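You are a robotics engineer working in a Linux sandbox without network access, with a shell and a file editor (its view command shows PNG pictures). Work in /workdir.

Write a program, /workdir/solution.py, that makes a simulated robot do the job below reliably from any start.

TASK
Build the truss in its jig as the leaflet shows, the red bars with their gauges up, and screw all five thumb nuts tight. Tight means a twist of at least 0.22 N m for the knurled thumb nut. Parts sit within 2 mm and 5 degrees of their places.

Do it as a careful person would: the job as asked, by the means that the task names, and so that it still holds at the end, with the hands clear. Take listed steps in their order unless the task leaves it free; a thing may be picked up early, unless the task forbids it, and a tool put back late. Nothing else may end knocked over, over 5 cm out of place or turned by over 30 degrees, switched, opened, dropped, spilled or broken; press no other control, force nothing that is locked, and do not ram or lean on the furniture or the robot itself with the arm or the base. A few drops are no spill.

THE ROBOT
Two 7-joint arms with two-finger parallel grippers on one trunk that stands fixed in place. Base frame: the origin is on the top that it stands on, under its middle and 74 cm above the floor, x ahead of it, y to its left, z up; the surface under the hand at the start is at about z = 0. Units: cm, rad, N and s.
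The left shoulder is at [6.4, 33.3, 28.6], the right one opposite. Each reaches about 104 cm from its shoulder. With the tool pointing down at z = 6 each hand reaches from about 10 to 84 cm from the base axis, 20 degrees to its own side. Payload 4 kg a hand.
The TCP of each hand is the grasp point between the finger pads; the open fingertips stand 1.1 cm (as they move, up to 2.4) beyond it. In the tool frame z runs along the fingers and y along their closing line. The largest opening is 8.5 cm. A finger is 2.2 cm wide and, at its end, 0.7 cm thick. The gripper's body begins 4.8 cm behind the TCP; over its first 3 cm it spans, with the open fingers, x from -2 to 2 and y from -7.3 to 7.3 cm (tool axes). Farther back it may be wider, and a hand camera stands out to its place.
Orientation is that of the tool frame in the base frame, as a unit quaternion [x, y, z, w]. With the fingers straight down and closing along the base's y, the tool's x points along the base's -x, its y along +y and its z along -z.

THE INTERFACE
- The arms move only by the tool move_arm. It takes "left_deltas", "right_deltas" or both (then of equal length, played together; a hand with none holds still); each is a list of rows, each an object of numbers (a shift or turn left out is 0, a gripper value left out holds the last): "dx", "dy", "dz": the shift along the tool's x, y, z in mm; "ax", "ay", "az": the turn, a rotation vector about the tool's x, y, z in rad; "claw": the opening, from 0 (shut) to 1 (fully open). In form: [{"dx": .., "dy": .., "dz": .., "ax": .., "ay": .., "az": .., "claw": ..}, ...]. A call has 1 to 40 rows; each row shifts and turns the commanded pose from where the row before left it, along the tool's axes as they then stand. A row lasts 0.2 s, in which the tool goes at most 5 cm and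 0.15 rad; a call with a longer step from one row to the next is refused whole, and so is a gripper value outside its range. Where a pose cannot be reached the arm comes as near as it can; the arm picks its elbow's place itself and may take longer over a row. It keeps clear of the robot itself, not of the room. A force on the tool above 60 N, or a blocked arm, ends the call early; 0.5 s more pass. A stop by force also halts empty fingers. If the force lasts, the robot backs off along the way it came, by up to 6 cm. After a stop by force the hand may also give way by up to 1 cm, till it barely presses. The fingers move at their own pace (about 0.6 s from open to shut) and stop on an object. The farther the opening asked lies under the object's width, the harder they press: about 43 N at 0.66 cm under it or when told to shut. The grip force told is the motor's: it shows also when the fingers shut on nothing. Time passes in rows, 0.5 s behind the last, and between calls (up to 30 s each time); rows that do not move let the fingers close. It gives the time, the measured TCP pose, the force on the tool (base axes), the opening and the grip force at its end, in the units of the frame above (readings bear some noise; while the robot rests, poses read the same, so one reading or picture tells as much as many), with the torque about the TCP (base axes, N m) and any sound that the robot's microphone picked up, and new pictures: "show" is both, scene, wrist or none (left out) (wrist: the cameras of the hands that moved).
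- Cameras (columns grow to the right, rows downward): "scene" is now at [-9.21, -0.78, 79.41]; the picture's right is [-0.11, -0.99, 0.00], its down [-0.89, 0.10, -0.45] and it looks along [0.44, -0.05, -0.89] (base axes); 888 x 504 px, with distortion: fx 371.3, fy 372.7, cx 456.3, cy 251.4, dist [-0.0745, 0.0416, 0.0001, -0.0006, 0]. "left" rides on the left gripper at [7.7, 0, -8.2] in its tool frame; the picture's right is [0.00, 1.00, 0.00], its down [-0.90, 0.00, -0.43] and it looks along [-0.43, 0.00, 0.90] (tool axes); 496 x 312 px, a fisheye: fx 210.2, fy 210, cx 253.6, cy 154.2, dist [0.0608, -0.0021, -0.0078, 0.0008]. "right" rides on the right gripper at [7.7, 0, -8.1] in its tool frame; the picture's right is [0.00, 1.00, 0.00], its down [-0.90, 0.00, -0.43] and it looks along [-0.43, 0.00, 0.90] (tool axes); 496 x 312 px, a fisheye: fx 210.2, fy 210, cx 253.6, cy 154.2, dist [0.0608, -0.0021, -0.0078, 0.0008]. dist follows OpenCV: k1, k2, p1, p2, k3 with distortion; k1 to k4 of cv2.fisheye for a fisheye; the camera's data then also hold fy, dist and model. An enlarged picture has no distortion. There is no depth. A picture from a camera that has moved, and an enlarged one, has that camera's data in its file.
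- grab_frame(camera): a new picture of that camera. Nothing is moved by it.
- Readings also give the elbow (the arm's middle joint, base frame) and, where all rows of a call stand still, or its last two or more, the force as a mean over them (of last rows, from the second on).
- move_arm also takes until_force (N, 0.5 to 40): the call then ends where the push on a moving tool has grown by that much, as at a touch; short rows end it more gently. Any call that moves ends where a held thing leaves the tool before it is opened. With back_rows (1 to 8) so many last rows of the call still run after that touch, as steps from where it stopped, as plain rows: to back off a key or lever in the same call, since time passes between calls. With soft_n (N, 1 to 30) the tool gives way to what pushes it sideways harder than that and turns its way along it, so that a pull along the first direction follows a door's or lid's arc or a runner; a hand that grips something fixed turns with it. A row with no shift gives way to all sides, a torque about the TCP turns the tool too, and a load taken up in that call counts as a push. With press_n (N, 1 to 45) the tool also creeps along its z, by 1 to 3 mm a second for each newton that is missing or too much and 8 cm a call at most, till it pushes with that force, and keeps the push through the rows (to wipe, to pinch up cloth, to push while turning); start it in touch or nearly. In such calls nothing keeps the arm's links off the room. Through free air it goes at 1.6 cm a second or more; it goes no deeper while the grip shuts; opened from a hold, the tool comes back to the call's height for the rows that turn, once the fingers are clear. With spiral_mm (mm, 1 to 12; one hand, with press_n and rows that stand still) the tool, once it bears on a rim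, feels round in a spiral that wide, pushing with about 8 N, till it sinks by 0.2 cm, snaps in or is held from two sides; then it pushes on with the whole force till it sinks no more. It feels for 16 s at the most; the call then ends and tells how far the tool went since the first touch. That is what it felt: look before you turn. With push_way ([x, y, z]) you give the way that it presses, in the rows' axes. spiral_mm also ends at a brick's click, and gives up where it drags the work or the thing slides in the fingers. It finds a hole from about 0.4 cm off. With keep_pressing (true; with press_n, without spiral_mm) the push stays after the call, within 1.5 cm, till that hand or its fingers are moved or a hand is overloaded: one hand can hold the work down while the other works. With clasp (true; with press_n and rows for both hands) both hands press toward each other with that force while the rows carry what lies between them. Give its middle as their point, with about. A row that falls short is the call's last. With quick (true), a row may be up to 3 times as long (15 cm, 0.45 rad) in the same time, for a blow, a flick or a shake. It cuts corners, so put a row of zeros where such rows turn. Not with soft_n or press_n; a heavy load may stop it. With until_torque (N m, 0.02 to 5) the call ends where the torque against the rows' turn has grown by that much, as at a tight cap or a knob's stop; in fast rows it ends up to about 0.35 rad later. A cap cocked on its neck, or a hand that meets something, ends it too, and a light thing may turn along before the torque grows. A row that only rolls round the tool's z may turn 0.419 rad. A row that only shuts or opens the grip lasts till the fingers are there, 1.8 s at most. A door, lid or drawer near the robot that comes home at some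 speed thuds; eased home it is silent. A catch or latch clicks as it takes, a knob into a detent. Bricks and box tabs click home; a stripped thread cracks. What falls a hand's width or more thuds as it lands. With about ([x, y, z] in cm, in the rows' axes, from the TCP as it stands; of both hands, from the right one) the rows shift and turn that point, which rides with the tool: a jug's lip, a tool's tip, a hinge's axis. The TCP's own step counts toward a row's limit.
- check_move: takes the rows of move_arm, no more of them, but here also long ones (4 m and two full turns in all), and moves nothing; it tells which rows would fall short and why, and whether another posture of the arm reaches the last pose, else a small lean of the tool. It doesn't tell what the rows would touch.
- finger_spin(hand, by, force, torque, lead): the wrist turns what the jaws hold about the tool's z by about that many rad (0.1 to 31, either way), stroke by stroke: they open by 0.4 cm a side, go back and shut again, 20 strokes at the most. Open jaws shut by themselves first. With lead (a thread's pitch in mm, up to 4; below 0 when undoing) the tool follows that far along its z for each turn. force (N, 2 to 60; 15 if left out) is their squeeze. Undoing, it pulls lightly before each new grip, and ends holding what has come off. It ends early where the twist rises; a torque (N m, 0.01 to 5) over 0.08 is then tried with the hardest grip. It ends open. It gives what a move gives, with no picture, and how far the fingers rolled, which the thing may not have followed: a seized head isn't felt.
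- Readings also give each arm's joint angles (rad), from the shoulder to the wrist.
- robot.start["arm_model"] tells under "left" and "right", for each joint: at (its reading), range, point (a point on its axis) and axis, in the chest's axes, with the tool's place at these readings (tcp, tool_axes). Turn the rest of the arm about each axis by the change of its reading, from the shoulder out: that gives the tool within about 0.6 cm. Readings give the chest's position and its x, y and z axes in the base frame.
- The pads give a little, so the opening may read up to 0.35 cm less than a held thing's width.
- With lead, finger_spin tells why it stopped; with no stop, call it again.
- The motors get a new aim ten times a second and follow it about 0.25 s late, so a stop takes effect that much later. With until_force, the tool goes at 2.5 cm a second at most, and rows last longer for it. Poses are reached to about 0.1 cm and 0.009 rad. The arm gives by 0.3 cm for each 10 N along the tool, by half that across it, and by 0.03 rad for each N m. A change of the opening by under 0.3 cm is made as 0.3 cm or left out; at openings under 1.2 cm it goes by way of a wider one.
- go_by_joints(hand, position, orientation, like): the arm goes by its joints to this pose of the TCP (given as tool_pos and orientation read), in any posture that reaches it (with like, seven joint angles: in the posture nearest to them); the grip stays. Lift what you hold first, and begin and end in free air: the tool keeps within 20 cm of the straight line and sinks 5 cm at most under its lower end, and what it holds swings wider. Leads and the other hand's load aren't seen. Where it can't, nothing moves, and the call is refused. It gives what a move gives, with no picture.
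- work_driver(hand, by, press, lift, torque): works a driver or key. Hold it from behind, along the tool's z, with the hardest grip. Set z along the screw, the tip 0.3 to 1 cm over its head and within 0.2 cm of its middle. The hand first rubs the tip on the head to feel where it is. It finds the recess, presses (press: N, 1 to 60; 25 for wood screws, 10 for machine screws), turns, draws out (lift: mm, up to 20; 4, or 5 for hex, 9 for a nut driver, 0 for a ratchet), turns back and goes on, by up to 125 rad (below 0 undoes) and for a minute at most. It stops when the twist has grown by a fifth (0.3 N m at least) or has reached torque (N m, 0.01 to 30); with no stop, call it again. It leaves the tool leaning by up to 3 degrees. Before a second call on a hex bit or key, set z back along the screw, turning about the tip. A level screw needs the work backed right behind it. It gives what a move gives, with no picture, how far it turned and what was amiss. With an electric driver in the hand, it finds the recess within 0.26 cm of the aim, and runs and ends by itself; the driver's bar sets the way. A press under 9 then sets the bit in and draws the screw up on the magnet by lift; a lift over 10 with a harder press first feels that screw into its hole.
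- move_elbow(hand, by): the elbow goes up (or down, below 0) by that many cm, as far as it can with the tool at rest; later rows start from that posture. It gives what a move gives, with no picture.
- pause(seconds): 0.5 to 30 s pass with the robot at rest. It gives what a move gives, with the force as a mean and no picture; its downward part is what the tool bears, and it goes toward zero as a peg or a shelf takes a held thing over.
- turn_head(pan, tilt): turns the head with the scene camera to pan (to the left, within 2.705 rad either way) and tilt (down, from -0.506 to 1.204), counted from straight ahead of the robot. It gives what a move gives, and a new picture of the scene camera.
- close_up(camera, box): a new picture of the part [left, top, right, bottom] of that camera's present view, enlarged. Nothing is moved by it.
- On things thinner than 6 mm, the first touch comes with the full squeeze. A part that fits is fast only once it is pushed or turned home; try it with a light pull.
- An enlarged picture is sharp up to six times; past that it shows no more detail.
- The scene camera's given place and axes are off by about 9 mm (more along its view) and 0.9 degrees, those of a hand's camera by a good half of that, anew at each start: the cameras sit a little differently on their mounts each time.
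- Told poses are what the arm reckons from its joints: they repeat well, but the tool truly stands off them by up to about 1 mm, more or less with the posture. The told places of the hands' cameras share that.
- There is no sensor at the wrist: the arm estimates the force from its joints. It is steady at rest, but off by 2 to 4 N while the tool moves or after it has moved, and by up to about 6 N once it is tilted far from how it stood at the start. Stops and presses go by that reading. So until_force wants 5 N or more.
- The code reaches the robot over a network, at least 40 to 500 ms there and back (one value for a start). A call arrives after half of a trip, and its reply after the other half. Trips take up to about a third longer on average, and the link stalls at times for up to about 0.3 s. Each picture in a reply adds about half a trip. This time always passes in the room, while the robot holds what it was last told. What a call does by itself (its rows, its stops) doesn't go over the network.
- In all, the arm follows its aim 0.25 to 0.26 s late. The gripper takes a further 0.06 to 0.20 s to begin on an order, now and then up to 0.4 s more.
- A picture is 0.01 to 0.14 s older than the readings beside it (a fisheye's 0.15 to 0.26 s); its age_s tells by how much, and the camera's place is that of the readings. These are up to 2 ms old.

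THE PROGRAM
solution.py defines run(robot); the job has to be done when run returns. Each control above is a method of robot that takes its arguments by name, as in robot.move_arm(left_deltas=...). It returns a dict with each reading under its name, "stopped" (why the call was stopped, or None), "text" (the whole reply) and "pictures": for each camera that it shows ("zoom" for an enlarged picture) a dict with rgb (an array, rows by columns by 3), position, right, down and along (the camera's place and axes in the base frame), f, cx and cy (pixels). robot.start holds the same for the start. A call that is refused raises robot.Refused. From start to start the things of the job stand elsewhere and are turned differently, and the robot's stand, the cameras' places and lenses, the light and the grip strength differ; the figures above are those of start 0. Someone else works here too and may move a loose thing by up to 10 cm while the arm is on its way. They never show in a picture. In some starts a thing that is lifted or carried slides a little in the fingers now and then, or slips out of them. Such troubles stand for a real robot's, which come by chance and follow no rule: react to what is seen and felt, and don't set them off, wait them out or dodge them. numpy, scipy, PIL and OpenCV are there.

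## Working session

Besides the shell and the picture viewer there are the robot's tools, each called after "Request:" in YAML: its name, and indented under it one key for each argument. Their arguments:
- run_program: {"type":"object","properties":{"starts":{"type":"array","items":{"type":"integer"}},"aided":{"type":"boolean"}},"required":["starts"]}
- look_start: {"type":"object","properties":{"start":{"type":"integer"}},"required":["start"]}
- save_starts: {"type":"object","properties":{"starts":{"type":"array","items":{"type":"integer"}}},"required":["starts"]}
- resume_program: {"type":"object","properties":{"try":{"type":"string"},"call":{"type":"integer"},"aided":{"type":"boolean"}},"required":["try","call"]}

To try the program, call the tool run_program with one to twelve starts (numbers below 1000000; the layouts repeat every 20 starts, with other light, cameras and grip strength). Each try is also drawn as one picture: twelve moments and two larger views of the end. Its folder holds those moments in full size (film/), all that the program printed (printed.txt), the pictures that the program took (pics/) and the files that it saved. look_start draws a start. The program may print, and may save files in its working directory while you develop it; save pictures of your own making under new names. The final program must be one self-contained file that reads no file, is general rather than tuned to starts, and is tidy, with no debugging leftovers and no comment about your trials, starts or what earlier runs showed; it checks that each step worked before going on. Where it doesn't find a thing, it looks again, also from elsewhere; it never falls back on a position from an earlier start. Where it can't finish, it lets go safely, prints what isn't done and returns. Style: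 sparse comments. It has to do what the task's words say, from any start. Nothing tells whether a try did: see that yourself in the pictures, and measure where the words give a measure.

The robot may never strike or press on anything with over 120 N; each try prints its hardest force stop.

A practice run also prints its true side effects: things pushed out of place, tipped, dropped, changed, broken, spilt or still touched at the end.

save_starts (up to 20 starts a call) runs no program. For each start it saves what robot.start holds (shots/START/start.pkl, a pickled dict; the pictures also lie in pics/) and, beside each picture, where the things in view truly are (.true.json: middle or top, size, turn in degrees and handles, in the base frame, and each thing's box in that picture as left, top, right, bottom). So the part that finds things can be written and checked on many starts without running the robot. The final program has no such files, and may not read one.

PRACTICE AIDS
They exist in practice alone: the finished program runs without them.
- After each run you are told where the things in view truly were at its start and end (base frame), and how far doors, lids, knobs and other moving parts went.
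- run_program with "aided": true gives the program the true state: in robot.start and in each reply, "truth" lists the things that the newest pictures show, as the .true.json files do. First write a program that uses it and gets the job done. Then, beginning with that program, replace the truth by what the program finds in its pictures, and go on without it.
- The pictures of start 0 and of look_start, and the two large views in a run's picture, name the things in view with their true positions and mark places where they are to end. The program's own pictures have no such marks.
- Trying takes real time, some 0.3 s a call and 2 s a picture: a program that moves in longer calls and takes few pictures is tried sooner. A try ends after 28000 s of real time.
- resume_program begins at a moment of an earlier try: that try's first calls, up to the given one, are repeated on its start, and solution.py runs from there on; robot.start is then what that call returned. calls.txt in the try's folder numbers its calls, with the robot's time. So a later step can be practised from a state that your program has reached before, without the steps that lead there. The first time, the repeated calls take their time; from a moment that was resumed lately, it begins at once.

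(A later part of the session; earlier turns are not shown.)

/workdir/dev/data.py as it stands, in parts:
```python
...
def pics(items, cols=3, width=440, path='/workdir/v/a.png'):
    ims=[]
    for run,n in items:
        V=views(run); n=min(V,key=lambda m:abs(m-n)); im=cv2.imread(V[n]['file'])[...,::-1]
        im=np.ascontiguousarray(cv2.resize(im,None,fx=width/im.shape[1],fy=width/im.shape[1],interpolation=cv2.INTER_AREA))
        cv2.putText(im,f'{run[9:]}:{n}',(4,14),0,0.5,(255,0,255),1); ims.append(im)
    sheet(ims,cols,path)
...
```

Request:
run_program:
  starts: [102,103,105,107,108,111,112,115,116,118]
  aided: true

```text
start 102: the program ran to its end; ended at 1205 s after 621 calls; force stops 0; side effects: none; picture: runs/016_start102/film.png
truly, at the start (base frame, cm): truss jig middle [31.0, 8.5, 1.3], turned -90.0 degrees; gusset plate middle [37.9, 44.7, 2.2], turned -85.0 degrees; gusset plate middle [38.7, 36.3, 2.2], turned -85.0 degrees; gusset plate middle [29.4, 43.9, 2.2], turned -85.0 degrees; gusset plate middle [30.2, 35.5, 2.2], turned -85.0 degrees; gusset plate middle [20.6, 44.6, 2.2], turned 139.0 degrees; chord bar middle [37.6, -15.9, 2.1], turned 0.0 degrees; chord bar middle [37.6, -26.1, 2.1], turned 0.0 degrees; chord bar middle [37.5, -32.9, 2.1], turned 0.0 degrees; plain bar middle [37.6, -22.7, 2.1], turned 0.0 degrees; plain bar middle [37.5, -36.3, 2.1], turned 0.0 degrees; gauged bar middle [37.6, -19.3, 2.1], turned 0.0 degrees; gauged bar middle [37.5, -29.5, 2.1], turned 0.0 degrees; load hanger middle [21.9, 34.7, 1.9], turned -85.0 degrees; knurled thumb nut middle [26.3, -14.3, 1.6], turned -177.0 degrees; knurled thumb nut middle [26.6, -26.0, 1.6], turned -90.0 degrees
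truly, at the end (base frame, cm): truss jig middle [31.0, 8.5, 1.3], turned -90.0 degrees; gusset plate middle [26.6, 8.5, 2.8], turned -149.0 degrees; gusset plate middle [26.6, -4.5, 2.8], turned 151.0 degrees; gusset plate middle [37.9, 15.0, 2.8], turned -92.0 degrees; gusset plate middle [26.6, 21.5, 2.8], turned 150.0 degrees; gusset plate middle [37.8, 2.0, 2.8], turned -90.0 degrees; chord bar middle [26.6, 15.0, 2.9], turned 90.0 degrees; chord bar middle [26.6, 2.0, 2.9], turned 90.0 degrees; chord bar middle [37.8, 8.5, 2.9], turned 90.0 degrees; plain bar middle [32.2, 11.8, 2.9], turned 30.0 degrees; plain bar middle [32.2, -1.2, 2.9], turned 31.0 degrees; gauged bar middle [32.2, 18.3, 2.9], turned -30.0 degrees; gauged bar middle [32.2, 5.3, 2.9], turned -30.0 degrees; load hanger middle [23.3, 8.5, 2.9], turned -91.0 degrees; knurled thumb nut middle [26.6, 21.5, 4.5], turned 42.0 degrees; knurled thumb nut middle [37.8, 2.0, 4.5], turned -16.0 degrees
Trying again: sabotage.
Trying again: sabotage.
Trying again: sabotage.
Trying again: sabotage.
Trying again: sabotage.
Trying again: sabotage.
Trying again: the left arm stopped: stopped in row 6 (left hand): the held thing left the tool; the commanded pose is now the measured one.
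Trying again: sabotage.
The truss is built and its five nuts are tight.

start 103: the program ran to its end; ended at 977 s after 564 calls; force stops 0; side effects: none; picture: runs/016_start103/film.png
truly, at the start (base frame, cm): truss jig middle [31.0, 3.5, 1.3], turned -90.0 degrees; gusset plate middle [38.6, 38.9, 2.2], turned -92.0 degrees; gusset plate middle [38.4, 30.5, 2.2], turned -92.0 degrees; gusset plate middle [30.2, 39.2, 2.2], turned -92.0 degrees; gusset plate middle [29.9, 30.8, 2.2], turned -92.0 degrees; gusset plate middle [19.6, 39.7, 2.2], turned 20.0 degrees; chord bar middle [37.5, -19.3, 2.1], turned 0.0 degrees; chord bar middle [37.5, -29.5, 2.1], turned 0.0 degrees; chord bar middle [37.5, -36.3, 2.1], turned 0.0 degrees; plain bar middle [37.5, -26.1, 2.1], turned 0.0 degrees; plain bar middle [37.5, -39.7, 2.1], turned 0.0 degrees; gauged bar middle [37.5, -22.7, 2.1], turned 0.0 degrees; gauged bar middle [37.5, -32.9, 2.1], turned 0.0 degrees; load hanger middle [21.5, 31.1, 1.9], turned -92.0 degrees; knurled thumb nut middle [25.1, -17.2, 1.6], turned -78.0 degrees; knurled thumb nut middle [26.2, -24.0, 1.6], turned 108.0 degrees
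truly, at the end (base frame, cm): truss jig middle [31.0, 3.5, 1.3], turned -90.0 degrees; gusset plate middle [37.8, -3.1, 2.8], turned -30.0 degrees; gusset plate middle [26.6, 3.5, 2.8], turned -92.0 degrees; gusset plate middle [26.6, -9.5, 2.8], turned 148.0 degrees; gusset plate middle [26.6, 16.5, 2.8], turned -93.0 degrees; gusset plate middle [37.8, 9.9, 2.8], turned -30.0 degrees; chord bar middle [26.6, 10.0, 2.9], turned 91.0 degrees; chord bar middle [26.6, -3.0, 2.9], turned 91.0 degrees; chord bar middle [37.9, 3.4, 2.9], turned 90.0 degrees; plain bar middle [32.3, 6.6, 2.9], turned 30.0 degrees; plain bar middle [32.2, -6.3, 2.9], turned 30.0 degrees; gauged bar middle [32.2, 13.2, 2.9], turned 150.0 degrees; gauged bar middle [32.2, 0.2, 2.9], turned -30.0 degrees; load hanger middle [23.4, 3.5, 2.9], turned -89.0 degrees; knurled thumb nut middle [37.8, 9.9, 4.5], turned 174.0 degrees; knurled thumb nut middle [37.8, -3.1, 4.5], turned 16.0 degrees
Trying again: sabotage.
Trying again: sabotage.
Trying again: sabotage.
Trying again: sabotage.
Trying again: sabotage.
The truss is built and its five nuts are tight.

start 105: the program ran to its end; ended at 1069 s after 646 calls; force stops 0; side effects: none; picture: runs/016_start105/film.png
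truly, at the start (base frame, cm): truss jig middle [36.0, -1.5, 1.3], turned -90.0 degrees; gusset plate middle [43.5, 32.7, 2.2], turned -90.0 degrees; gusset plate middle [36.0, 20.5, 2.2], turned 98.0 degrees; gusset plate middle [35.6, 37.5, 2.1], turned 107.0 degrees; gusset plate middle [36.3, 28.6, 2.2], turned -19.0 degrees; gusset plate middle [22.3, 38.4, 1.9], turned -9.0 degrees; chord bar middle [42.5, -24.3, 2.1], turned 0.0 degrees; chord bar middle [42.5, -34.5, 2.1], turned 0.0 degrees; chord bar middle [42.5, -41.3, 2.1], turned 0.0 degrees; plain bar middle [42.5, -31.1, 2.1], turned 0.0 degrees; plain bar middle [42.5, -44.7, 2.1], turned 0.0 degrees; gauged bar middle [42.5, -27.7, 2.1], turned 0.0 degrees; gauged bar middle [42.5, -37.9, 2.1], turned 0.0 degrees; load hanger middle [26.7, 24.3, 1.9], turned -90.0 degrees; knurled thumb nut middle [33.0, -28.2, 1.6], turned -156.0 degrees; knurled thumb nut middle [31.5, -34.5, 1.6], turned -90.0 degrees
truly, at the end (base frame, cm): truss jig middle [36.0, -1.5, 1.3], turned -90.0 degrees; gusset plate middle [31.6, -14.5, 2.8], turned -150.0 degrees; gusset plate middle [31.6, 11.5, 2.8], turned -150.0 degrees; gusset plate middle [42.9, 5.0, 2.8], turned 149.0 degrees; gusset plate middle [31.6, -1.5, 2.8], turned -29.0 degrees; gusset plate middle [42.9, -8.0, 2.8], turned 150.0 degrees; chord bar middle [31.6, 5.0, 2.9], turned 90.0 degrees; chord bar middle [31.6, -8.0, 2.9], turned 90.0 degrees; chord bar middle [42.9, -1.5, 2.9], turned 90.0 degrees; plain bar middle [37.3, 1.8, 2.9], turned 30.0 degrees; plain bar middle [37.3, -11.2, 2.9], turned 30.0 degrees; gauged bar middle [37.3, 8.2, 2.9], turned -30.0 degrees; gauged bar middle [37.3, -4.7, 2.9], turned -30.0 degrees; load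 hanger middle [35.3, -6.4, 1.7], turned 56.0 degrees; knurled thumb nut middle [33.0, -28.2, 1.6], turned -156.0 degrees; knurled thumb nut middle [31.5, -34.5, 1.6], turned -90.0 degrees
Trying again: sabotage.
Trying again: sabotage.
Trying again: the fingers met something beside a load hanger.
Trying again: the fingers met something beside a load hanger.
Trying again: a load hanger does not show from another side.
Trying again: a load hanger does not show from another side.
Trying again: a load hanger is not where it was seen.
Trying again: no load hanger is to be found.
Trying again: the fingers met something beside a load hanger.
Trying again: the fingers met something beside a load hanger.
Trying again: the fingers met something beside a load hanger.
Trying again: a load hanger does not show from another side.
Trying again: a load hanger does not show from another side.
Giving up: a load hanger could not be fitted.
Not done: 1 x load hanger not in its place, 5 x thumb nut not in its place.

start 107: the program ran to its end; ended at 1193 s after 643 calls; force stops 0; side effects: none; picture: runs/016_start107/film.png
truly, at the start (base frame, cm): truss jig middle [31.0, 8.5, 1.3], turned -90.0 degrees; gusset plate middle [37.8, 46.1, 2.2], turned -69.0 degrees; gusset plate middle [37.4, 30.9, 2.2], turned -26.0 degrees; gusset plate middle [29.9, 43.3, 2.2], turned -89.0 degrees; gusset plate middle [30.1, 34.9, 2.2], turned -89.0 degrees; gusset plate middle [18.1, 46.9, 2.2], turned -75.0 degrees; chord bar middle [38.1, -15.4, 2.1], turned -3.0 degrees; chord bar middle [37.6, -25.6, 2.1], turned -3.0 degrees; chord bar middle [37.3, -32.4, 2.1], turned -3.0 degrees; plain bar middle [37.8, -22.2, 2.1], turned -3.0 degrees; plain bar middle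 [37.2, -35.8, 2.1], turned -3.0 degrees; gauged bar middle [38.0, -18.8, 2.1], turned -3.0 degrees; gauged bar middle [37.5, -29.0, 2.1], turned -3.0 degrees; load hanger middle [21.7, 34.7, 1.9], turned -89.0 degrees; knurled thumb nut middle [25.3, -14.8, 1.6], turned 178.0 degrees; knurled thumb nut middle [23.4, -28.5, 1.6], turned -179.0 degrees
truly, at the end (base frame, cm): truss jig middle [31.0, 8.5, 1.3], turned -90.0 degrees; gusset plate middle [37.9, 15.0, 2.8], turned -152.0 degrees; gusset plate middle [26.6, 21.5, 2.8], turned -150.0 degrees; gusset plate middle [26.6, -4.5, 2.8], turned 150.0 degrees; gusset plate middle [26.6, 8.5, 2.8], turned 88.0 degrees; gusset plate middle [37.8, 2.0, 2.8], turned 29.0 degrees; chord bar middle [26.6, 15.0, 2.9], turned 91.0 degrees; chord bar middle [26.6, 2.0, 2.9], turned 90.0 degrees; chord bar middle [37.9, 8.5, 2.9], turned 90.0 degrees; plain bar middle [32.2, 11.7, 2.9], turned 31.0 degrees; plain bar middle [32.2, -1.2, 2.9], turned 30.0 degrees; gauged bar middle [32.2, 18.2, 2.9], turned 151.0 degrees; gauged bar middle [32.2, 5.2, 2.9], turned -30.0 degrees; load hanger middle [23.4, 8.5, 2.9], turned -90.0 degrees; knurled thumb nut middle [26.6, 21.5, 4.6], turned -27.0 degrees; knurled thumb nut middle [37.8, 2.0, 4.6], turned -133.0 degrees
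Trying again: the left arm stopped: stopped in row 5 (left hand): the held thing left the tool; the commanded pose is now the measured one.
Trying again: the left arm stopped: stopped in row 17 (left hand): the held thing left the tool; the commanded pose is now the measured one.
Trying again: the left arm stopped: stopped in row 4 (left hand): the held thing left the tool; the commanded pose is now the measured one.
Trying again: sabotage.
Trying again: a white bar is not where it was seen.
Trying again: sabotage.
Trying again: sabotage.
Trying again: sabotage.
Trying again: sabotage.
Trying again: sabotage.
The truss is built and its five nuts are tight.

start 108: the program ran to its end; ended at 855 s after 454 calls; force stops 0; side effects: none; picture: runs/016_start108/film.png
truly, at the start (base frame, cm): truss jig middle [31.0, 8.5, 1.3], turned -90.0 degrees; gusset plate middle [38.5, 42.7, 2.2], turned -90.0 degrees; gusset plate middle [38.1, 32.2, 2.2], turned -29.0 degrees; gusset plate middle [30.0, 42.7, 2.2], turned -90.0 degrees; gusset plate middle [29.0, 35.4, 2.2], turned -41.0 degrees; gusset plate middle [21.5, 42.7, 2.2], turned -90.0 degrees; chord bar middle [37.6, -14.3, 2.1], turned 0.0 degrees; chord bar middle [37.5, -24.5, 2.1], turned 0.0 degrees; chord bar middle [37.5, -31.3, 2.1], turned 0.0 degrees; plain bar middle [37.5, -21.1, 2.1], turned 0.0 degrees; plain bar middle [37.5, -34.7, 2.1], turned 0.0 degrees; gauged bar middle [37.6, -17.7, 2.1], turned 0.0 degrees; gauged bar middle [37.5, -27.9, 2.1], turned 0.0 degrees; load hanger middle [21.7, 34.3, 1.9], turned -90.0 degrees; knurled thumb nut middle [26.6, -16.0, 1.6], turned -90.0 degrees; knurled thumb nut middle [27.0, -26.9, 1.6], turned 46.0 degrees
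truly, at the end (base frame, cm): truss jig middle [31.0, 8.5, 1.3], turned -90.0 degrees; gusset plate middle [37.8, 15.0, 2.8], turned -151.0 degrees; gusset plate middle [26.6, 21.5, 2.8], turned -150.0 degrees; gusset plate middle [26.6, -4.5, 2.8], turned 30.0 degrees; gusset plate middle [26.6, 8.5, 2.8], turned 151.0 degrees; gusset plate middle [37.8, 2.0, 2.8], turned 91.0 degrees; chord bar middle [26.6, 15.0, 2.9], turned 90.0 degrees; chord bar middle [26.6, 2.0, 2.9], turned 89.0 degrees; chord bar middle [37.8, 8.5, 2.9], turned 90.0 degrees; plain bar middle [29.5, 15.6, 3.0], turned 125.0 degrees; plain bar middle [32.2, 11.8, 3.0], turned 30.0 degrees; gauged bar middle [37.6, -17.7, 2.1], turned 0.0 degrees; gauged bar middle [37.5, -27.9, 2.1], turned 0.0 degrees; load hanger middle [21.7, 34.3, 1.9], turned -90.0 degrees; knurled thumb nut middle [26.6, -16.0, 1.6], turned -90.0 degrees; knurled thumb nut middle [27.0, -26.9, 1.6], turned 46.0 degrees
Trying again: the left arm stopped: stopped in row 4 (left hand): the held thing left the tool; the commanded pose is now the measured one.
Trying again: the left arm stopped: stopped in row 22 (left hand): the held thing left the tool; the commanded pose is now the measured one.
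Trying again: sabotage.
Trying again: sabotage.
Trying again: the fingers did not close on a white bar.
Trying again: a white bar does not show from another side.
Trying again: a white bar lies out of reach.
Trying again: a white bar is not where it was seen.
Trying again: the fingers met something beside a white bar.
Trying again: a white bar does not show from another side.
Trying again: a white bar does not show from another side.
Trying again: a white bar does not show from another side.
Trying again: a white bar does not show from another side.
Trying again: a white bar does not show from another side.
Trying again: a white bar does not show from another side.
Trying again: a white bar does not show from another side.
Giving up: a white bar could not be fitted.
Not done: 1 x white bar not in its place, 2 x red bar not in its place, 1 x load hanger not in its place, 5 x thumb nut not in its place.

start 111: the program ran to its end; ended at 1551 s after 1180 calls; force stops 0; side effects: none; picture: runs/016_start111/film.png
truly, at the start (base frame, cm): truss jig middle [25.7, 10.1, 1.3], turned -92.0 degrees; gusset plate middle [38.5, 42.7, 2.2], turned -90.0 degrees; gusset plate middle [38.5, 34.3, 2.2], turned -90.0 degrees; gusset plate middle [28.2, 43.3, 2.2], turned 13.0 degrees; gusset plate middle [30.0, 34.3, 2.2], turned -90.0 degrees; gusset plate middle [20.1, 45.7, 2.2], turned 23.0 degrees; chord bar middle [37.4, -14.9, 2.1], turned -1.0 degrees; chord bar middle [37.1, -25.1, 2.1], turned -1.0 degrees; chord bar middle [37.0, -31.9, 2.1], turned -1.0 degrees; plain bar middle [37.2, -21.7, 2.1], turned -1.0 degrees; plain bar middle [36.9, -35.3, 2.1], turned -1.0 degrees; gauged bar middle [37.3, -18.3, 2.1], turned -1.0 degrees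; gauged bar middle [37.1, -28.5, 2.1], turned -1.0 degrees; load hanger middle [21.6, 34.3, 1.9], turned -90.0 degrees; knurled thumb nut middle [26.3, -16.4, 1.6], turned -91.0 degrees; knurled thumb nut middle [26.1, -24.9, 1.6], turned -91.0 degrees
truly, at the end (base frame, cm): truss jig middle [25.7, 10.1, 1.3], turned -92.0 degrees; gusset plate middle [32.7, 16.4, 2.8], turned 146.0 degrees; gusset plate middle [21.3, 10.2, 2.8], turned 146.0 degrees; gusset plate middle [21.0, -2.8, 2.8], turned 27.0 degrees; gusset plate middle [21.6, 23.2, 2.8], turned -94.0 degrees; gusset plate middle [32.4, 3.5, 2.8], turned -151.0 degrees; chord bar middle [21.5, 16.7, 2.9], turned 89.0 degrees; chord bar middle [21.2, 3.7, 2.9], turned 89.0 degrees; chord bar middle [32.5, 9.9, 2.9], turned 89.0 degrees; plain bar middle [27.0, 13.3, 2.9], turned 29.0 degrees; plain bar middle [26.7, 0.4, 2.9], turned 29.0 degrees; gauged bar middle [27.2, 19.8, 2.9], turned 149.0 degrees; gauged bar middle [26.8, 6.8, 2.9], turned 149.0 degrees; load hanger middle [18.1, 10.3, 2.9], turned -92.0 degrees; knurled thumb nut middle [21.6, 23.2, 4.6], turned 129.0 degrees; knurled thumb nut middle [21.0, -2.8, 4.5], turned -57.0 degrees
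Trying again: sabotage.
Trying again: sabotage.
Trying again: sabotage.
Trying again: sabotage.
Trying again: sabotage.
Trying again: the right arm stopped: stopped in row 5 (right hand): the held thing left the tool; the commanded pose is now the measured one.
Trying again: sabotage.
Trying again: sabotage.
Trying again: the thumb nut cannot be brought to its place in this grip.
Trying again: the thumb nut cannot be brought to its place in this grip.
Trying again: the thumb nut cannot be brought to its place in this grip.
Trying again: the thumb nut cannot be brought to its place in this grip.
Trying again: the thumb nut cannot be brought to its place in this grip.
Trying again: the thumb nut cannot be brought to its place in this grip.
Trying again: the thumb nut cannot be brought to its place in this grip.
Trying again: the thumb nut cannot be brought to its place in this grip.
Trying again: the thumb nut cannot be brought to its place in this grip.
Trying again: the thumb nut cannot be brought to its place in this grip.
Trying again: the thumb nut cannot be brought to its place in this grip.
Trying again: the thumb nut cannot be brought to its place in this grip.
Giving up: a thumb nut could not be fitted.
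Not done: 1 x thumb nut not in its place.

start 112: the program ran to its end; ended at 1188 s after 660 calls; force stops 0; side effects: none; picture: runs/016_start112/film.png
truly, at the start (base frame, cm): truss jig middle [40.8, 11.2, 1.3], turned -92.0 degrees; gusset plate middle [42.6, 43.4, 2.2], turned -89.0 degrees; gusset plate middle [42.8, 35.0, 2.2], turned -89.0 degrees; gusset plate middle [34.1, 43.3, 2.2], turned -89.0 degrees; gusset plate middle [35.1, 36.0, 2.2], turned 159.0 degrees; gusset plate middle [25.6, 43.2, 2.2], turned -89.0 degrees; chord bar middle [42.5, -14.3, 2.1], turned 0.0 degrees; chord bar middle [42.5, -24.5, 2.1], turned 0.0 degrees; chord bar middle [42.5, -31.3, 2.1], turned 0.0 degrees; plain bar middle [42.5, -21.1, 2.1], turned 0.0 degrees; plain bar middle [42.5, -34.7, 2.1], turned 0.0 degrees; gauged bar middle [42.5, -17.7, 2.1], turned 0.0 degrees; gauged bar middle [42.5, -27.9, 2.1], turned 0.0 degrees; load hanger middle [25.9, 34.8, 1.9], turned -89.0 degrees; knurled thumb nut middle [31.5, -16.0, 1.6], turned -90.0 degrees; knurled thumb nut middle [32.8, -24.2, 1.6], turned -104.0 degrees
truly, at the end (base frame, cm): truss jig middle [40.8, 11.2, 1.3], turned -92.0 degrees; gusset plate middle [47.9, 17.4, 2.8], turned -154.0 degrees; gusset plate middle [36.9, 24.3, 2.8], turned -155.0 degrees; gusset plate middle [36.0, -1.6, 2.8], turned -152.0 degrees; gusset plate middle [36.4, 11.3, 2.8], turned 146.0 degrees; gusset plate middle [47.4, 4.4, 2.8], turned 146.0 degrees; chord bar middle [36.6, 17.8, 2.9], turned 89.0 degrees; chord bar middle [36.2, 4.9, 2.9], turned 89.0 degrees; chord bar middle [47.7, 10.9, 2.9], turned 88.0 degrees; plain bar middle [42.2, 14.4, 2.9], turned 28.0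 degrees; plain bar middle [41.7, 1.4, 2.9], turned 28.0 degrees; gauged bar middle [41.9, 7.9, 2.9], turned -31.0 degrees; gauged bar middle [42.4, 20.8, 2.9], turned -32.0 degrees; load hanger middle [33.2, 11.5, 2.9], turned -93.0 degrees; knurled thumb nut middle [36.9, 24.3, 4.6], turned 180.0 degrees; knurled thumb nut middle [36.0, -1.6, 4.5], turned 168.0 degrees
Trying again: sabotage.
Trying again: a blue bar does not show from another side.
Trying again: sabotage.
Trying again: a red bar does not show from another side.
Trying again: sabotage.
Trying again: sabotage.
Trying again: sabotage.
The truss is built and its five nuts are tight.

start 115: the program ran to its end; ended at 948 s after 562 calls; force stops 0; side effects: none; picture: runs/016_start115/film.png
truly, at the start (base frame, cm): truss jig middle [23.7, 8.4, 1.3], turned 91.0 degrees; gusset plate middle [38.0, 41.9, 2.2], turned -125.0 degrees; gusset plate middle [37.7, 32.1, 2.2], turned -166.0 degrees; gusset plate middle [26.8, 44.5, 2.2], turned 8.0 degrees; gusset plate middle [30.0, 34.3, 2.2], turned -90.0 degrees; gusset plate middle [19.7, 48.2, 1.9], turned -175.0 degrees; chord bar middle [37.5, -14.3, 2.1], turned 0.0 degrees; chord bar middle [37.5, -24.5, 2.1], turned 0.0 degrees; chord bar middle [37.5, -31.3, 2.1], turned 0.0 degrees; plain bar middle [37.5, -21.1, 2.1], turned 0.0 degrees; plain bar middle [37.5, -34.7, 2.1], turned 0.0 degrees; gauged bar middle [37.5, -17.7, 2.1], turned 0.0 degrees; gauged bar middle [37.5, -27.9, 2.1], turned 0.0 degrees; load hanger middle [21.7, 34.3, 1.9], turned -90.0 degrees; knurled thumb nut middle [27.9, -14.7, 1.6], turned -87.0 degrees; knurled thumb nut middle [26.5, -24.5, 1.6], turned -90.0 degrees
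truly, at the end (base frame, cm): truss jig middle [23.7, 8.4, 1.3], turned 91.0 degrees; gusset plate middle [27.8, 21.5, 2.8], turned 89.0 degrees; gusset plate middle [28.4, -4.5, 2.8], turned 149.0 degrees; gusset plate middle [17.0, 1.7, 2.8], turned 29.0 degrees; gusset plate middle [28.1, 8.5, 2.8], turned 152.0 degrees; gusset plate middle [16.7, 14.7, 2.8], turned 149.0 degrees; chord bar middle [28.3, 2.0, 2.9], turned 92.0 degrees; chord bar middle [27.9, 15.0, 2.9], turned 91.0 degrees; chord bar middle [16.9, 8.2, 2.9], turned 92.0 degrees; plain bar middle [22.5, 5.1, 2.9], turned 32.0 degrees; plain bar middle [22.2, 18.1, 2.9], turned 32.0 degrees; gauged bar middle [22.7, -1.4, 2.9], turned 152.0 degrees; gauged bar middle [22.4, 11.6, 2.9], turned 151.0 degrees; load hanger middle [31.3, 8.6, 2.9], turned -89.0 degrees; knurled thumb nut middle [17.0, 1.7, 4.5], turned 110.0 degrees; knurled thumb nut middle [16.7, 14.7, 4.5], turned -174.0 degrees
Trying again: sabotage.
Trying again: sabotage.
Trying again: sabotage.
Trying again: sabotage.
The truss is built and its five nuts are tight.

start 116: the program ran to its end; ended at 1482 s after 786 calls; force stops 0; side effects: none; picture: runs/016_start116/film.png
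truly, at the start (base frame, cm): truss jig middle [25.9, 13.1, 1.3], turned 93.0 degrees; gusset plate middle [38.5, 48.2, 2.2], turned -87.0 degrees; gusset plate middle [39.0, 39.8, 2.2], turned -87.0 degrees; gusset plate middle [30.0, 47.7, 2.2], turned -87.0 degrees; gusset plate middle [28.7, 39.7, 2.2], turned -176.0 degrees; gusset plate middle [19.7, 47.9, 2.2], turned 131.0 degrees; chord bar middle [37.5, -9.3, 2.1], turned 0.0 degrees; chord bar middle [37.5, -19.5, 2.1], turned 0.0 degrees; chord bar middle [37.5, -26.3, 2.1], turned 0.0 degrees; plain bar middle [37.5, -16.1, 2.1], turned 0.0 degrees; plain bar middle [37.5, -29.7, 2.1], turned 0.0 degrees; gauged bar middle [37.5, -12.7, 2.1], turned 0.0 degrees; gauged bar middle [37.5, -22.9, 2.1], turned 0.0 degrees; load hanger middle [22.1, 38.8, 1.9], turned -87.0 degrees; knurled thumb nut middle [24.2, -12.1, 1.6], turned 30.0 degrees; knurled thumb nut middle [23.6, -19.5, 1.6], turned -27.0 degrees
truly, at the end (base frame, cm): truss jig middle [25.9, 13.1, 1.3], turned 93.0 degrees; gusset plate middle [19.4, 6.2, 2.8], turned 91.0 degrees; gusset plate middle [31.1, 0.4, 2.8], turned 151.0 degrees; gusset plate middle [29.5, 26.4, 2.8], turned -28.0 degrees; gusset plate middle [30.3, 13.4, 2.8], turned -149.0 degrees; gusset plate middle [18.7, 19.2, 2.8], turned 31.0 degrees; chord bar middle [30.7, 6.8, 2.9], turned 94.0 degrees; chord bar middle [29.9, 19.9, 2.9], turned 94.0 degrees; chord bar middle [19.1, 12.7, 2.9], turned 94.0 degrees; plain bar middle [24.9, 9.8, 2.9], turned 34.0 degrees; plain bar middle [24.1, 22.7, 2.9], turned 34.0 degrees; gauged bar middle [25.2, 3.3, 2.9], turned -26.0 degrees; gauged bar middle [24.5, 16.2, 2.9], turned -26.0 degrees; load hanger middle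 [33.6, 13.5, 2.9], turned 94.0 degrees; knurled thumb nut middle [31.1, 0.4, 4.6], turned -15.0 degrees; knurled thumb nut middle [29.5, 26.4, 4.5], turned -43.0 degrees
Trying again: the left arm stopped: stopped in row 4 (left hand): the held thing left the tool; the commanded pose is now the measured one.
Trying again: sabotage.
Trying again: sabotage.
Trying again: sabotage.
Trying again: sabotage.
Trying again: the fingers met something beside a load hanger.
Trying again: the fingers met something beside a load hanger.
Trying again: the fingers met something beside a load hanger.
Trying again: sabotage.
Trying again: the left arm stopped: stopped in row 5 (left hand): the held thing left the tool; the commanded pose is now the measured one.
Trying again: sabotage.
Trying again: sabotage.
The truss is built and its five nuts are tight.

start 118: the program ran to its end; ended at 908 s after 561 calls; force stops 0; side effects: none; picture: runs/016_start118/film.png
truly, at the start (base frame, cm): truss jig middle [36.0, 13.5, 1.3], turned -90.0 degrees; gusset plate middle [43.5, 47.7, 2.2], turned -90.0 degrees; gusset plate middle [43.5, 39.3, 2.2], turned -90.0 degrees; gusset plate middle [34.5, 50.8, 2.2], turned -140.0 degrees; gusset plate middle [35.0, 39.3, 2.2], turned -90.0 degrees; gusset plate middle [26.5, 47.7, 2.2], turned -90.0 degrees; chord bar middle [42.5, -9.3, 2.1], turned 0.0 degrees; chord bar middle [42.5, -19.5, 2.1], turned 0.0 degrees; chord bar middle [42.5, -26.3, 2.1], turned 0.0 degrees; plain bar middle [42.5, -16.1, 2.1], turned 0.0 degrees; plain bar middle [42.5, -29.7, 2.1], turned 0.0 degrees; gauged bar middle [42.5, -12.7, 2.1], turned 0.0 degrees; gauged bar middle [42.5, -22.9, 2.1], turned 0.0 degrees; load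 hanger middle [26.7, 39.3, 1.9], turned -90.0 degrees; knurled thumb nut middle [32.8, -8.1, 1.6], turned -110.0 degrees; knurled thumb nut middle [27.1, -18.1, 1.6], turned -13.0 degrees
truly, at the end (base frame, cm): truss jig middle [36.0, 13.5, 1.3], turned -90.0 degrees; gusset plate middle [42.9, 20.0, 2.8], turned 90.0 degrees; gusset plate middle [31.6, 13.5, 2.8], turned 150.0 degrees; gusset plate middle [42.9, 7.0, 2.8], turned 90.0 degrees; gusset plate middle [31.6, 26.5, 2.8], turned -31.0 degrees; gusset plate middle [31.6, 0.5, 2.8], turned -150.0 degrees; chord bar middle [31.6, 20.0, 2.9], turned -90.0 degrees; chord bar middle [31.6, 7.0, 2.9], turned 90.0 degrees; chord bar middle [42.8, 13.5, 2.9], turned 90.0 degrees; plain bar middle [37.2, 16.7, 2.9], turned 30.0 degrees; plain bar middle [37.2, 3.8, 2.9], turned 30.0 degrees; gauged bar middle [37.3, 23.2, 2.9], turned -30.0 degrees; gauged bar middle [37.3, 10.2, 2.9], turned 150.0 degrees; load hanger middle [27.8, 32.3, 0.3], turned -92.0 degrees; knurled thumb nut middle [32.8, -8.1, 1.6], turned -110.0 degrees; knurled thumb nut middle [27.1, -18.1, 1.6], turned -13.0 degrees
Trying again: sabotage.
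Trying again: sabotage.
Trying again: sabotage.
Trying again: a white bar is not where it was seen.
Trying again: a white bar lies out of reach.
Trying again: sabotage.
Trying again: the fingers met something beside a red bar.
Trying again: sabotage.
Trying again: sabotage.
Trying again: the fingers met something beside a load hanger.
Trying again: the fingers met something beside a load hanger.
Trying again: the fingers met something beside a load hanger.
Trying again: the fingers met something beside a load hanger.
Trying again: the fingers met something beside a load hanger.
Trying again: the fingers met something beside a load hanger.
Trying again: the fingers met something beside a load hanger.
Trying again: the fingers met something beside a load hanger.
Trying again: the fingers met something beside a load hanger.
Trying again: the fingers met something beside a load hanger.
Trying again: the fingers met something beside a load hanger.
Giving up: a load hanger could not be fitted.
Not done: 1 x load hanger not in its place, 5 x thumb nut not in its place.
```

```bash
cd /workdir/runs && for s in 118 116 105; do echo == $s; awk '/SABOTAGE.* 12 /{p=1} p' 016_start$s/log.txt | grep -v "  jig \|  plate \|level" | cut -c1-170 | head -32; done
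```

```text
== 118
415/708 SABOTAGE slip 12 load hanger [27.93 25.1   9.07]
415/708 TROUBLE sabotage
420/713   found load hanger [27.533 31.9    0.811] 0.01 1.0
421/713 seat 12 load hanger
421/713   options 22 [(13.01, 'right', 0.34, 1.25), (13.36, 'right', 0.42, 1.46), (13.61, 'right', 0.34, 1.25)]
422/713    check: right hand would fall short: row 10 (row 10: the arm would meet the other arm; short by 2.5 cm and 0.0 rad; no clear posture reaches the last pose from 
423/713    check: right hand would fall short: row 10 (row 10: the arm would meet the other arm; short by 2.5 cm and 0.0 rad; no clear posture reaches the last pose from 
424/713    check: right hand would fall short: row 11 (row 11: the arm would meet the other arm; short by 2.4 cm and 0.0 rad; no clear posture reaches the last pose from 
424/713   no way right [26.475 31.929  8.98 ] [66.024  1.412  8.98  -1.439 -0.328 -0.043]
425/713    check: right hand would fall short: row 8, 9 (row 8: the arm would meet the other arm; short by 2.4 cm and 0.035 rad; no clear posture reaches the last pose fr
426/713    check: right hand would fall short: row 8, 9, 10 (row 8: the arm would meet the other arm; short by 1.9 cm and 0.017 rad; no clear posture reaches the last pos
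427/713    check: right hand would fall short: row 9, 10 (row 9: the arm would meet the other arm; short by 1.4 cm and 0.052 rad; no clear posture reaches the last pose f
427/713   no way right [26.29  31.933  8.994] [65.729  1.452  8.994 -1.478 -0.414 -0.038]
428/713    check: right hand would fall short: row 10 (row 10: the arm would meet the other arm; short by 2.5 cm and 0.0 rad; no clear posture reaches the last pose from 
429/713    check: right hand would fall short: row 10 (row 10: the arm would meet the other arm; short by 2.5 cm and 0.0 rad; no clear posture reaches the last pose from 
430/713    check: right hand would fall short: row 11 (row 11: the arm would meet the other arm; short by 2.5 cm and 0.0 rad; no clear posture reaches the last pose from 
430/713   no way right [26.475 31.929  8.98 ] [66.024  1.412  8.98   1.703 -0.328 -0.043]
433/725    look 0.97 [27.851 32.357  0.219] [ 0.318  0.457 -0.592] [ 0.01  -0.035 -0.006] 0.027
433/725    snug
436/729    stop stopped in row 7 (right hand): touch []
436/729 TROUBLE the fingers met something beside a load hanger
440/739   found load hanger [27.541 31.904  0.792] 0.01 1.0
441/739 seat 12 load hanger
441/739   options 22 [(13.0, 'right', 0.34, 1.25), (13.37, 'right', 0.42, 1.46), (13.61, 'right', 0.34, 1.25)]
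442/739    check: right hand would fall short: row 10 (row 10: the arm would meet the other arm; short by 2.2 cm and 0.0 rad; no clear posture reaches the last pose from 
443/739    check: right hand would fall short: row 10 (row 10: the arm would meet the other arm; short by 2.2 cm and 0.0 rad; no clear posture reaches the last pose from 
444/739    check: right hand would fall short: row 11 (row 11: the arm would meet the other arm; short by 1.9 cm and 0.0 rad; no clear posture reaches the last pose from 
444/739   no way right [26.482 31.931  8.96 ] [66.008  1.412  8.96  -1.439 -0.329 -0.044]
445/739    check: right hand would fall short: row 8, 9, 10 (row 8: the arm would meet the other arm; short by 1.9 cm and 0.017 rad; no clear posture reaches the last pos
446/739    check: right hand would fall short: row 8, 9, 10 (row 8: the arm would meet the other arm; short by 2.1 cm and 0.017 rad; no clear posture reaches the last pos
447/739    check: right hand would fall short: row 9, 10, 11 (row 9: the arm would meet the other arm; short by 1.2 cm and 0.035 rad; no clear posture reaches the last po
447/739   no way right [26.297 31.936  8.974] [65.715  1.452  8.974 -1.479 -0.415 -0.039]
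== 116
401/775 SABOTAGE slip 12 load hanger [33.79 13.62  8.93]
401/775 TROUBLE sabotage
407/781    sight 0.43 1.0 0.18 0.28 [-0.163  0.001 -0.146] 0.055 free 0.43 0.28 of 12
410/788    sight 0.34 1.0 0.09 0.0 [-0.079  0.004 -0.001] 0.001 free 0.34 0.22 of 12
414/799    sight 0.41 1.0 0.11 0.0 [-0.109  0.014  0.003] 0.004 free 0.39 0.11 of 12
416/806   found load hanger [33.838 16.211  1.436] 0.46 0.82
417/806 seat 12 load hanger
417/806   options 17 [(6.35, 'left', 0.17, 0.82), (6.95, 'left', 0.0, 0.0), (7.19, 'left', 0.09, 0.61)]
420/813    look 0.95 [33.358 16.073  1.953] [-0.48  -0.138  0.517] [ 0.054  0.043 -0.057] 0.511
423/817    aside (0.93, array([33.452, 16.106,  2.063]), 0.52)
423/817   options 14 [(1.98, 'left', 0.0, 0.0), (2.49, 'left', 0.09, 0.61), (3.07, 'left', 0.09, 0.61)]
427/824    stop stopped in row 7 (left hand): touch []
427/824 TROUBLE the fingers met something beside a load hanger
431/831   found load hanger [33.834 16.202  1.451] 0.46 0.82
432/831 seat 12 load hanger
432/831   options 17 [(7.59, 'left', 0.17, 0.82), (8.05, 'left', 0.0, 0.0), (8.1, 'right', 0.25, 1.04)]
435/838    look 0.95 [33.348 16.068  1.971] [-0.486 -0.134  0.52 ] [ 0.06   0.035 -0.046] 0.514
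438/842    aside (0.94, array([33.444, 16.102,  2.108]), 0.53)
438/842   options 14 [(3.51, 'left', 0.0, 0.0), (4.01, 'left', 0.09, 0.61), (4.6, 'left', 0.09, 0.61)]
442/850    stop stopped in row 7 (left hand): touch []
442/850 TROUBLE the fingers met something beside a load hanger
447/856 seat 12 load hanger
473/894   found load hanger [33.845 17.603  3.266] 0.37 0.98
473/894   options 29 [(1.3, 'left', 0.0, 0.0), (1.91, 'left', 0.09, 0.61), (2.4, 'left', 0.17, 0.82)]
476/899    look 0.99 [33.342 16.084  1.939] [-0.503 -1.519 -1.327] [ 0.175 -0.187 -0.067] 0.51
479/903    aside (0.93, array([33.416, 16.113,  2.036]), 0.5)
479/903   options 18 [(4.82, 'left', 0.0, 0.0), (5.34, 'left', 0.09, 0.61), (5.49, 'right', 0.09, 0.61)]
483/911    stop stopped in row 7 (left hand): touch []
483/911 TROUBLE the fingers met something beside a load hanger
488/918 seat 12 load hanger
514/957   found load hanger [33.697 18.025  3.622] 0.38 0.94
514/957   options 21 [(1.66, 'left', 0.0, 0.0), (2.11, 'left', 0.09, 0.61), (2.17, 'left', 0.17, 0.82)]
== 105
335/570 SABOTAGE toss 12 load hanger [35.43 -9.67 10.07]
335/570 TROUBLE sabotage
340/576   found load hanger [35.448 -6.319  1.237] 0.01 0.95
341/576 seat 12 load hanger
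341/576   options 41 [(14.96, 'left', 0.17, 0.82), (15.07, 'left', 0.09, 0.61), (15.12, 'right', 0.17, 0.82)]
344/585    look 1.0 [35.313 -6.262  1.269] [-0.135  0.056  0.031] [ 0.013  0.006 -0.001] 0.009
344/585    snug
347/589    stop stopped in row 5 (left hand): touch []
347/589 TROUBLE the fingers met something beside a load hanger
351/597   found load hanger [35.436 -6.322  1.257] 0.01 0.95
352/597 seat 12 load hanger
352/597   options 41 [(15.58, 'right', 0.17, 0.82), (15.8, 'right', 0.09, 0.61), (15.9, 'right', 0.0, 0.0)]
352/597   straighten [1.068, -0.257, 1.656, 1.836, 0.262, 1.292, -0.281]
357/612    look 0.99 [35.461 -6.405  1.275] [ 0.025 -0.083  0.019] [ 0.005 -0.015 -0.007] 0.013
357/612    snug
360/616    stop stopped in row 6 (right hand): touch []
360/616 TROUBLE the fingers met something beside a load hanger
365/625 seat 12 load hanger
385/657   found load hanger [36.639 -2.366  5.832] 1.06 0.88
385/657   options 4 [(15.41, 'left', 1.61, 2.3), (16.67, 'right', 1.61, 2.3), (17.56, 'left', 1.78, 2.04)]
388/662    look 0.71 [36.21  -2.416  5.418] [-0.429 -0.05  -0.414] [ 0.133  0.014 -0.02 ] 0.939
391/667    aside None
391/667 TROUBLE a load hanger does not show from another side
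394/674 seat 12 load hanger
414/704   found load hanger [36.575 -2.657  5.572] 1.08 0.86
414/704   options 4 [(13.19, 'left', 1.61, 2.3), (14.43, 'right', 1.61, 2.3), (17.42, 'left', 1.78, 2.04)]
417/710    look 0.71 [37.033 -2.961  5.31 ] [ 0.458 -0.304 -0.262] [ 0.107 -0.012  0.064] 0.971
420/715    aside None
420/715 TROUBLE a load hanger does not show from another side
423/721 seat 12 load hanger
462/776   found load hanger [35.132 -3.723  5.104] 0.49 0.78
462/776   options 36 [(1.62, 'right', 0.0, 0.0), (2.24, 'right', 0.0, 0.0), (2.37, 'right', 0.09, 0.61)]
```

```bash
cd /workdir/dev && export OMP_NUM_THREADS=1 && python3 -c "
from data import *
pics([('016_start118',433),('016_start116',420),('016_start116',423),('016_start105',344),('016_start105',385),('016_start105',388)],3,440)"; cd ../runs; echo == 108; awk '/SABOTAGE.* [89] /{p=1} p' 016_start108/log.txt | grep -v "  jig \|  plate \|level\|check" | cut -c1-150 | head -60
```

```text
== 108
254/424 SABOTAGE toss 8 white bar [27.96 14.13 10.04]
254/424 TROUBLE sabotage
259/431   found white bar [45.128  4.332  4.036] 0.92 0.92
260/431   found white bar [ 37.393 -34.851   1.705] 0.01 1.0
260/431   found white bar [45.994 -5.653  2.192] 0.93 0.91
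260/431   found white bar [44.477 -2.148  4.904] 1.49 0.78
260/431   found white bar [46.696 -0.954  1.724] 1.67 0.82
260/431 seat 8 white bar
260/431   options 55 [(0.2, 'right', 0.0, 0.0), (0.86, 'right', 0.09, 0.61), (1.22, 'right', 0.17, 0.82)]
260/431   straighten [1.101, -0.229, 1.719, 1.834, 0.232, 1.285, -0.248]
265/449    look 0.95 [ 37.448 -34.602   1.791] [0.055 0.248 0.085] [ 0.002 -0.006  0.001] 0.008
268/453   grip right 0.88 36.7 [ 0.029  0.042 -0.027] [0.4, 2.2, 1.6] [-0.11, 0.541, -0.07, 2.278, 0.108, 0.328, -0.054]
271/458    hold 0.88 0.75 [0.094 0.044 0.048] [-0.     0.001  0.001] gap 0.88 free 0.84 0.009
272/461    pre [ 0.046 -0.022  0.815] [0.002 0.002 0.005]
273/463    low [0.106 0.048 0.385] [ 0.004  0.005 -0.001] [-1.9, -1.3, 16.5] [0.916, 0.799, -0.204, 1.566, 0.201, 0.798, -0.675]
274/463    hold 0.86 0.75 [0.    0.003 0.005] [ 0.  0. -0.] gap 0.88 free 0.79 -0.012
274/463    height 0.43
278/467    hold 0.88 0.75 [ 0.019 -0.004 -0.054] [-0.     0.007  0.   ] gap 0.88 free 0.88 0.007
279/469    pre [ 0.028 -0.066  0.873] [ 0.003 -0.001 -0.   ]
280/472    low [0.118 0.044 0.493] [0.001 0.005 0.003] [-3.3, -3.3, 17.8] [0.918, 0.801, -0.201, 1.56, 0.195, 0.803, -0.672]
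280/472    height 0.49
284/475    hold 0.89 0.75 [0.    0.002 0.003] [-0. -0.  0.] gap 0.88 free 0.88 -0.0
285/478    pre [-0.014 -0.023  0.881] [-0.003 -0.002  0.002]
286/481    low [ 0.026 -0.013  0.441] [0.007 0.005 0.002] [-5.2, -4.7, 17.1] [0.906, 0.801, -0.215, 1.564, 0.204, 0.799, -0.677]
287/481    hold 0.77 0.75 [-0.003  0.002  0.005] [ 0.  0. -0.] gap 0.88 free 0.77 0.006
287/481    height 0.52
291/484    hold 0.86 0.75 [ 0.002 -0.005 -0.004] [-0. -0.  0.] gap 0.88 free 0.86 0.001
292/487    pre [ 0.01  -0.069  0.852] [-0.001  0.003  0.004]
293/489    low [0.22  0.101 0.432] [0.002 0.008 0.004] [-1.0, -2.5, 16.8] [0.911, 0.799, -0.209, 1.566, 0.202, 0.798, -0.677]
294/489    hold 0.79 0.75 [-0.004  0.003  0.005] [ 0.     0.    -0.001] gap 0.88 free 0.74 -0.018
294/489    height 0.5
298/493    hold 0.86 0.75 [ 0.004 -0.002 -0.005] [-0. -0.  0.] gap 0.88 free 0.86 0.004
299/495    pre [-0.008  0.073  0.791] [-0.002  0.005  0.004]
300/498    low [ 0.082 -0.037  0.391] [0.001 0.008 0.002] [-2.9, -3.8, 14.6] [0.913, 0.799, -0.206, 1.567, 0.199, 0.796, -0.672]
301/498    hold 0.81 0.76 [-0.003  0.002  0.004] [0.    0.    0.001] gap 0.88 free 0.71 0.017
301/498    height 0.43
307/503    sight 0.87 1.0 0.09 0.03 [-0.042  0.039 -0.019] 0.002 free 0.88 0.05 of 8
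311/513    sight 0.82 1.0 0.09 0.01 [-0.034  0.03  -0.011] 0.006 free 0.86 0.06 of 8
311/513 seat 9 white bar
311/513   options 63 [(6.06, 'left', 1.57, 0.23), (6.2, 'left', 1.57, 0.34), (6.43, 'left', 1.57, 0.48)]
314/518    look 0.87 [45.109  2.096  5.673] [-0.019 -2.236  1.637] [0.245 0.01  0.124] 1.161
317/525    aside (0.77, array([45.766,  1.838,  4.413]), 1.28)
317/525   options 48 [(3.96, 'left', 1.57, 0.34), (4.13, 'left', 1.57, 0.6), (4.14, 'right', 1.57, 0.34)]
322/533   grip left 0.0 30.7 [0.042 0.03  0.005] [-0.8, 0.4, 2.2] [0.358, 0.763, -0.648, 1.878, 1.1, 0.81, -0.11]
322/533 TROUBLE the fingers did not close on a white bar
326/540   found white bar [29.2   16.688  2.146] 1.15 0.83
326/540   found white bar [44.361 -2.536  5.041] 1.5 0.75
327/540   found white bar [46.038 -5.66   2.131] 0.93 0.91
327/540 seat 9 white bar
327/540   options 22 [(10.44, 'right', 1.57, 0.85), (10.49, 'left', 1.57, 0.85), (11.42, 'right', 1.57, 0.85)]
330/555    look 0.86 [29.606 15.669  1.445] [ 0.406 -1.019 -0.701] [0.231 0.143 0.657] 1.39
333/560    aside None
333/560 TROUBLE a white bar does not show from another side
335/567   found white bar [29.855 16.937  0.885] 1.14 0.86
335/567   found white bar [28.847  9.938  3.718] 0.28 0.71
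335/567   found white bar [43.991 -2.454  5.545] 1.49 0.78
336/567   found white bar [46.032 -5.662  2.138] 0.93 0.91
336/567 seat 9 white bar
336/567   options 238 [(7.21, 'left', 0.0, 0.0), (7.37, 'right', 0.0, 0.0), (7.62, 'left', 0.09, 0.61)]
340/580    look 0.94 [27.127 16.435 -0.378] [-1.72   6.497 -4.096] [ 1.171 -0.901 -1.143] 1.105
```

View /workdir/v/a.png

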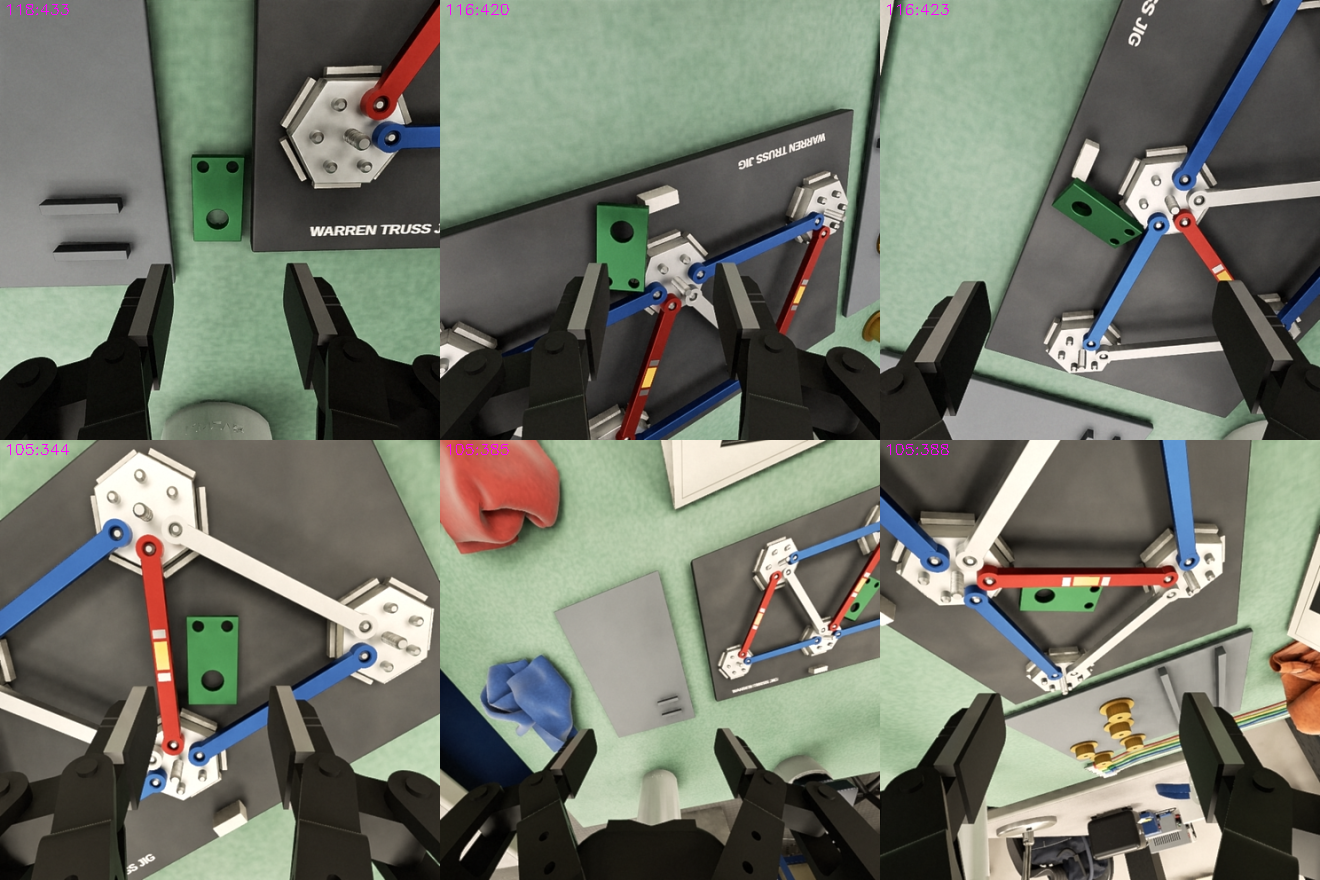

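```bash
cd /workdir/dev && export OMP_NUM_THREADS=1 && python3 -c "
from data import *
pics([('016_start108',n) for n in (258,259,314,317,330,333)],3,440)"; cd ../runs; echo == 111; awk '/SABOTAGE.* 17 /{p=1} p' 016_start111/log.txt | grep -v "  jig \|  plate \|level" | cut -c1-250 | head -24
```

```text
== 111
```

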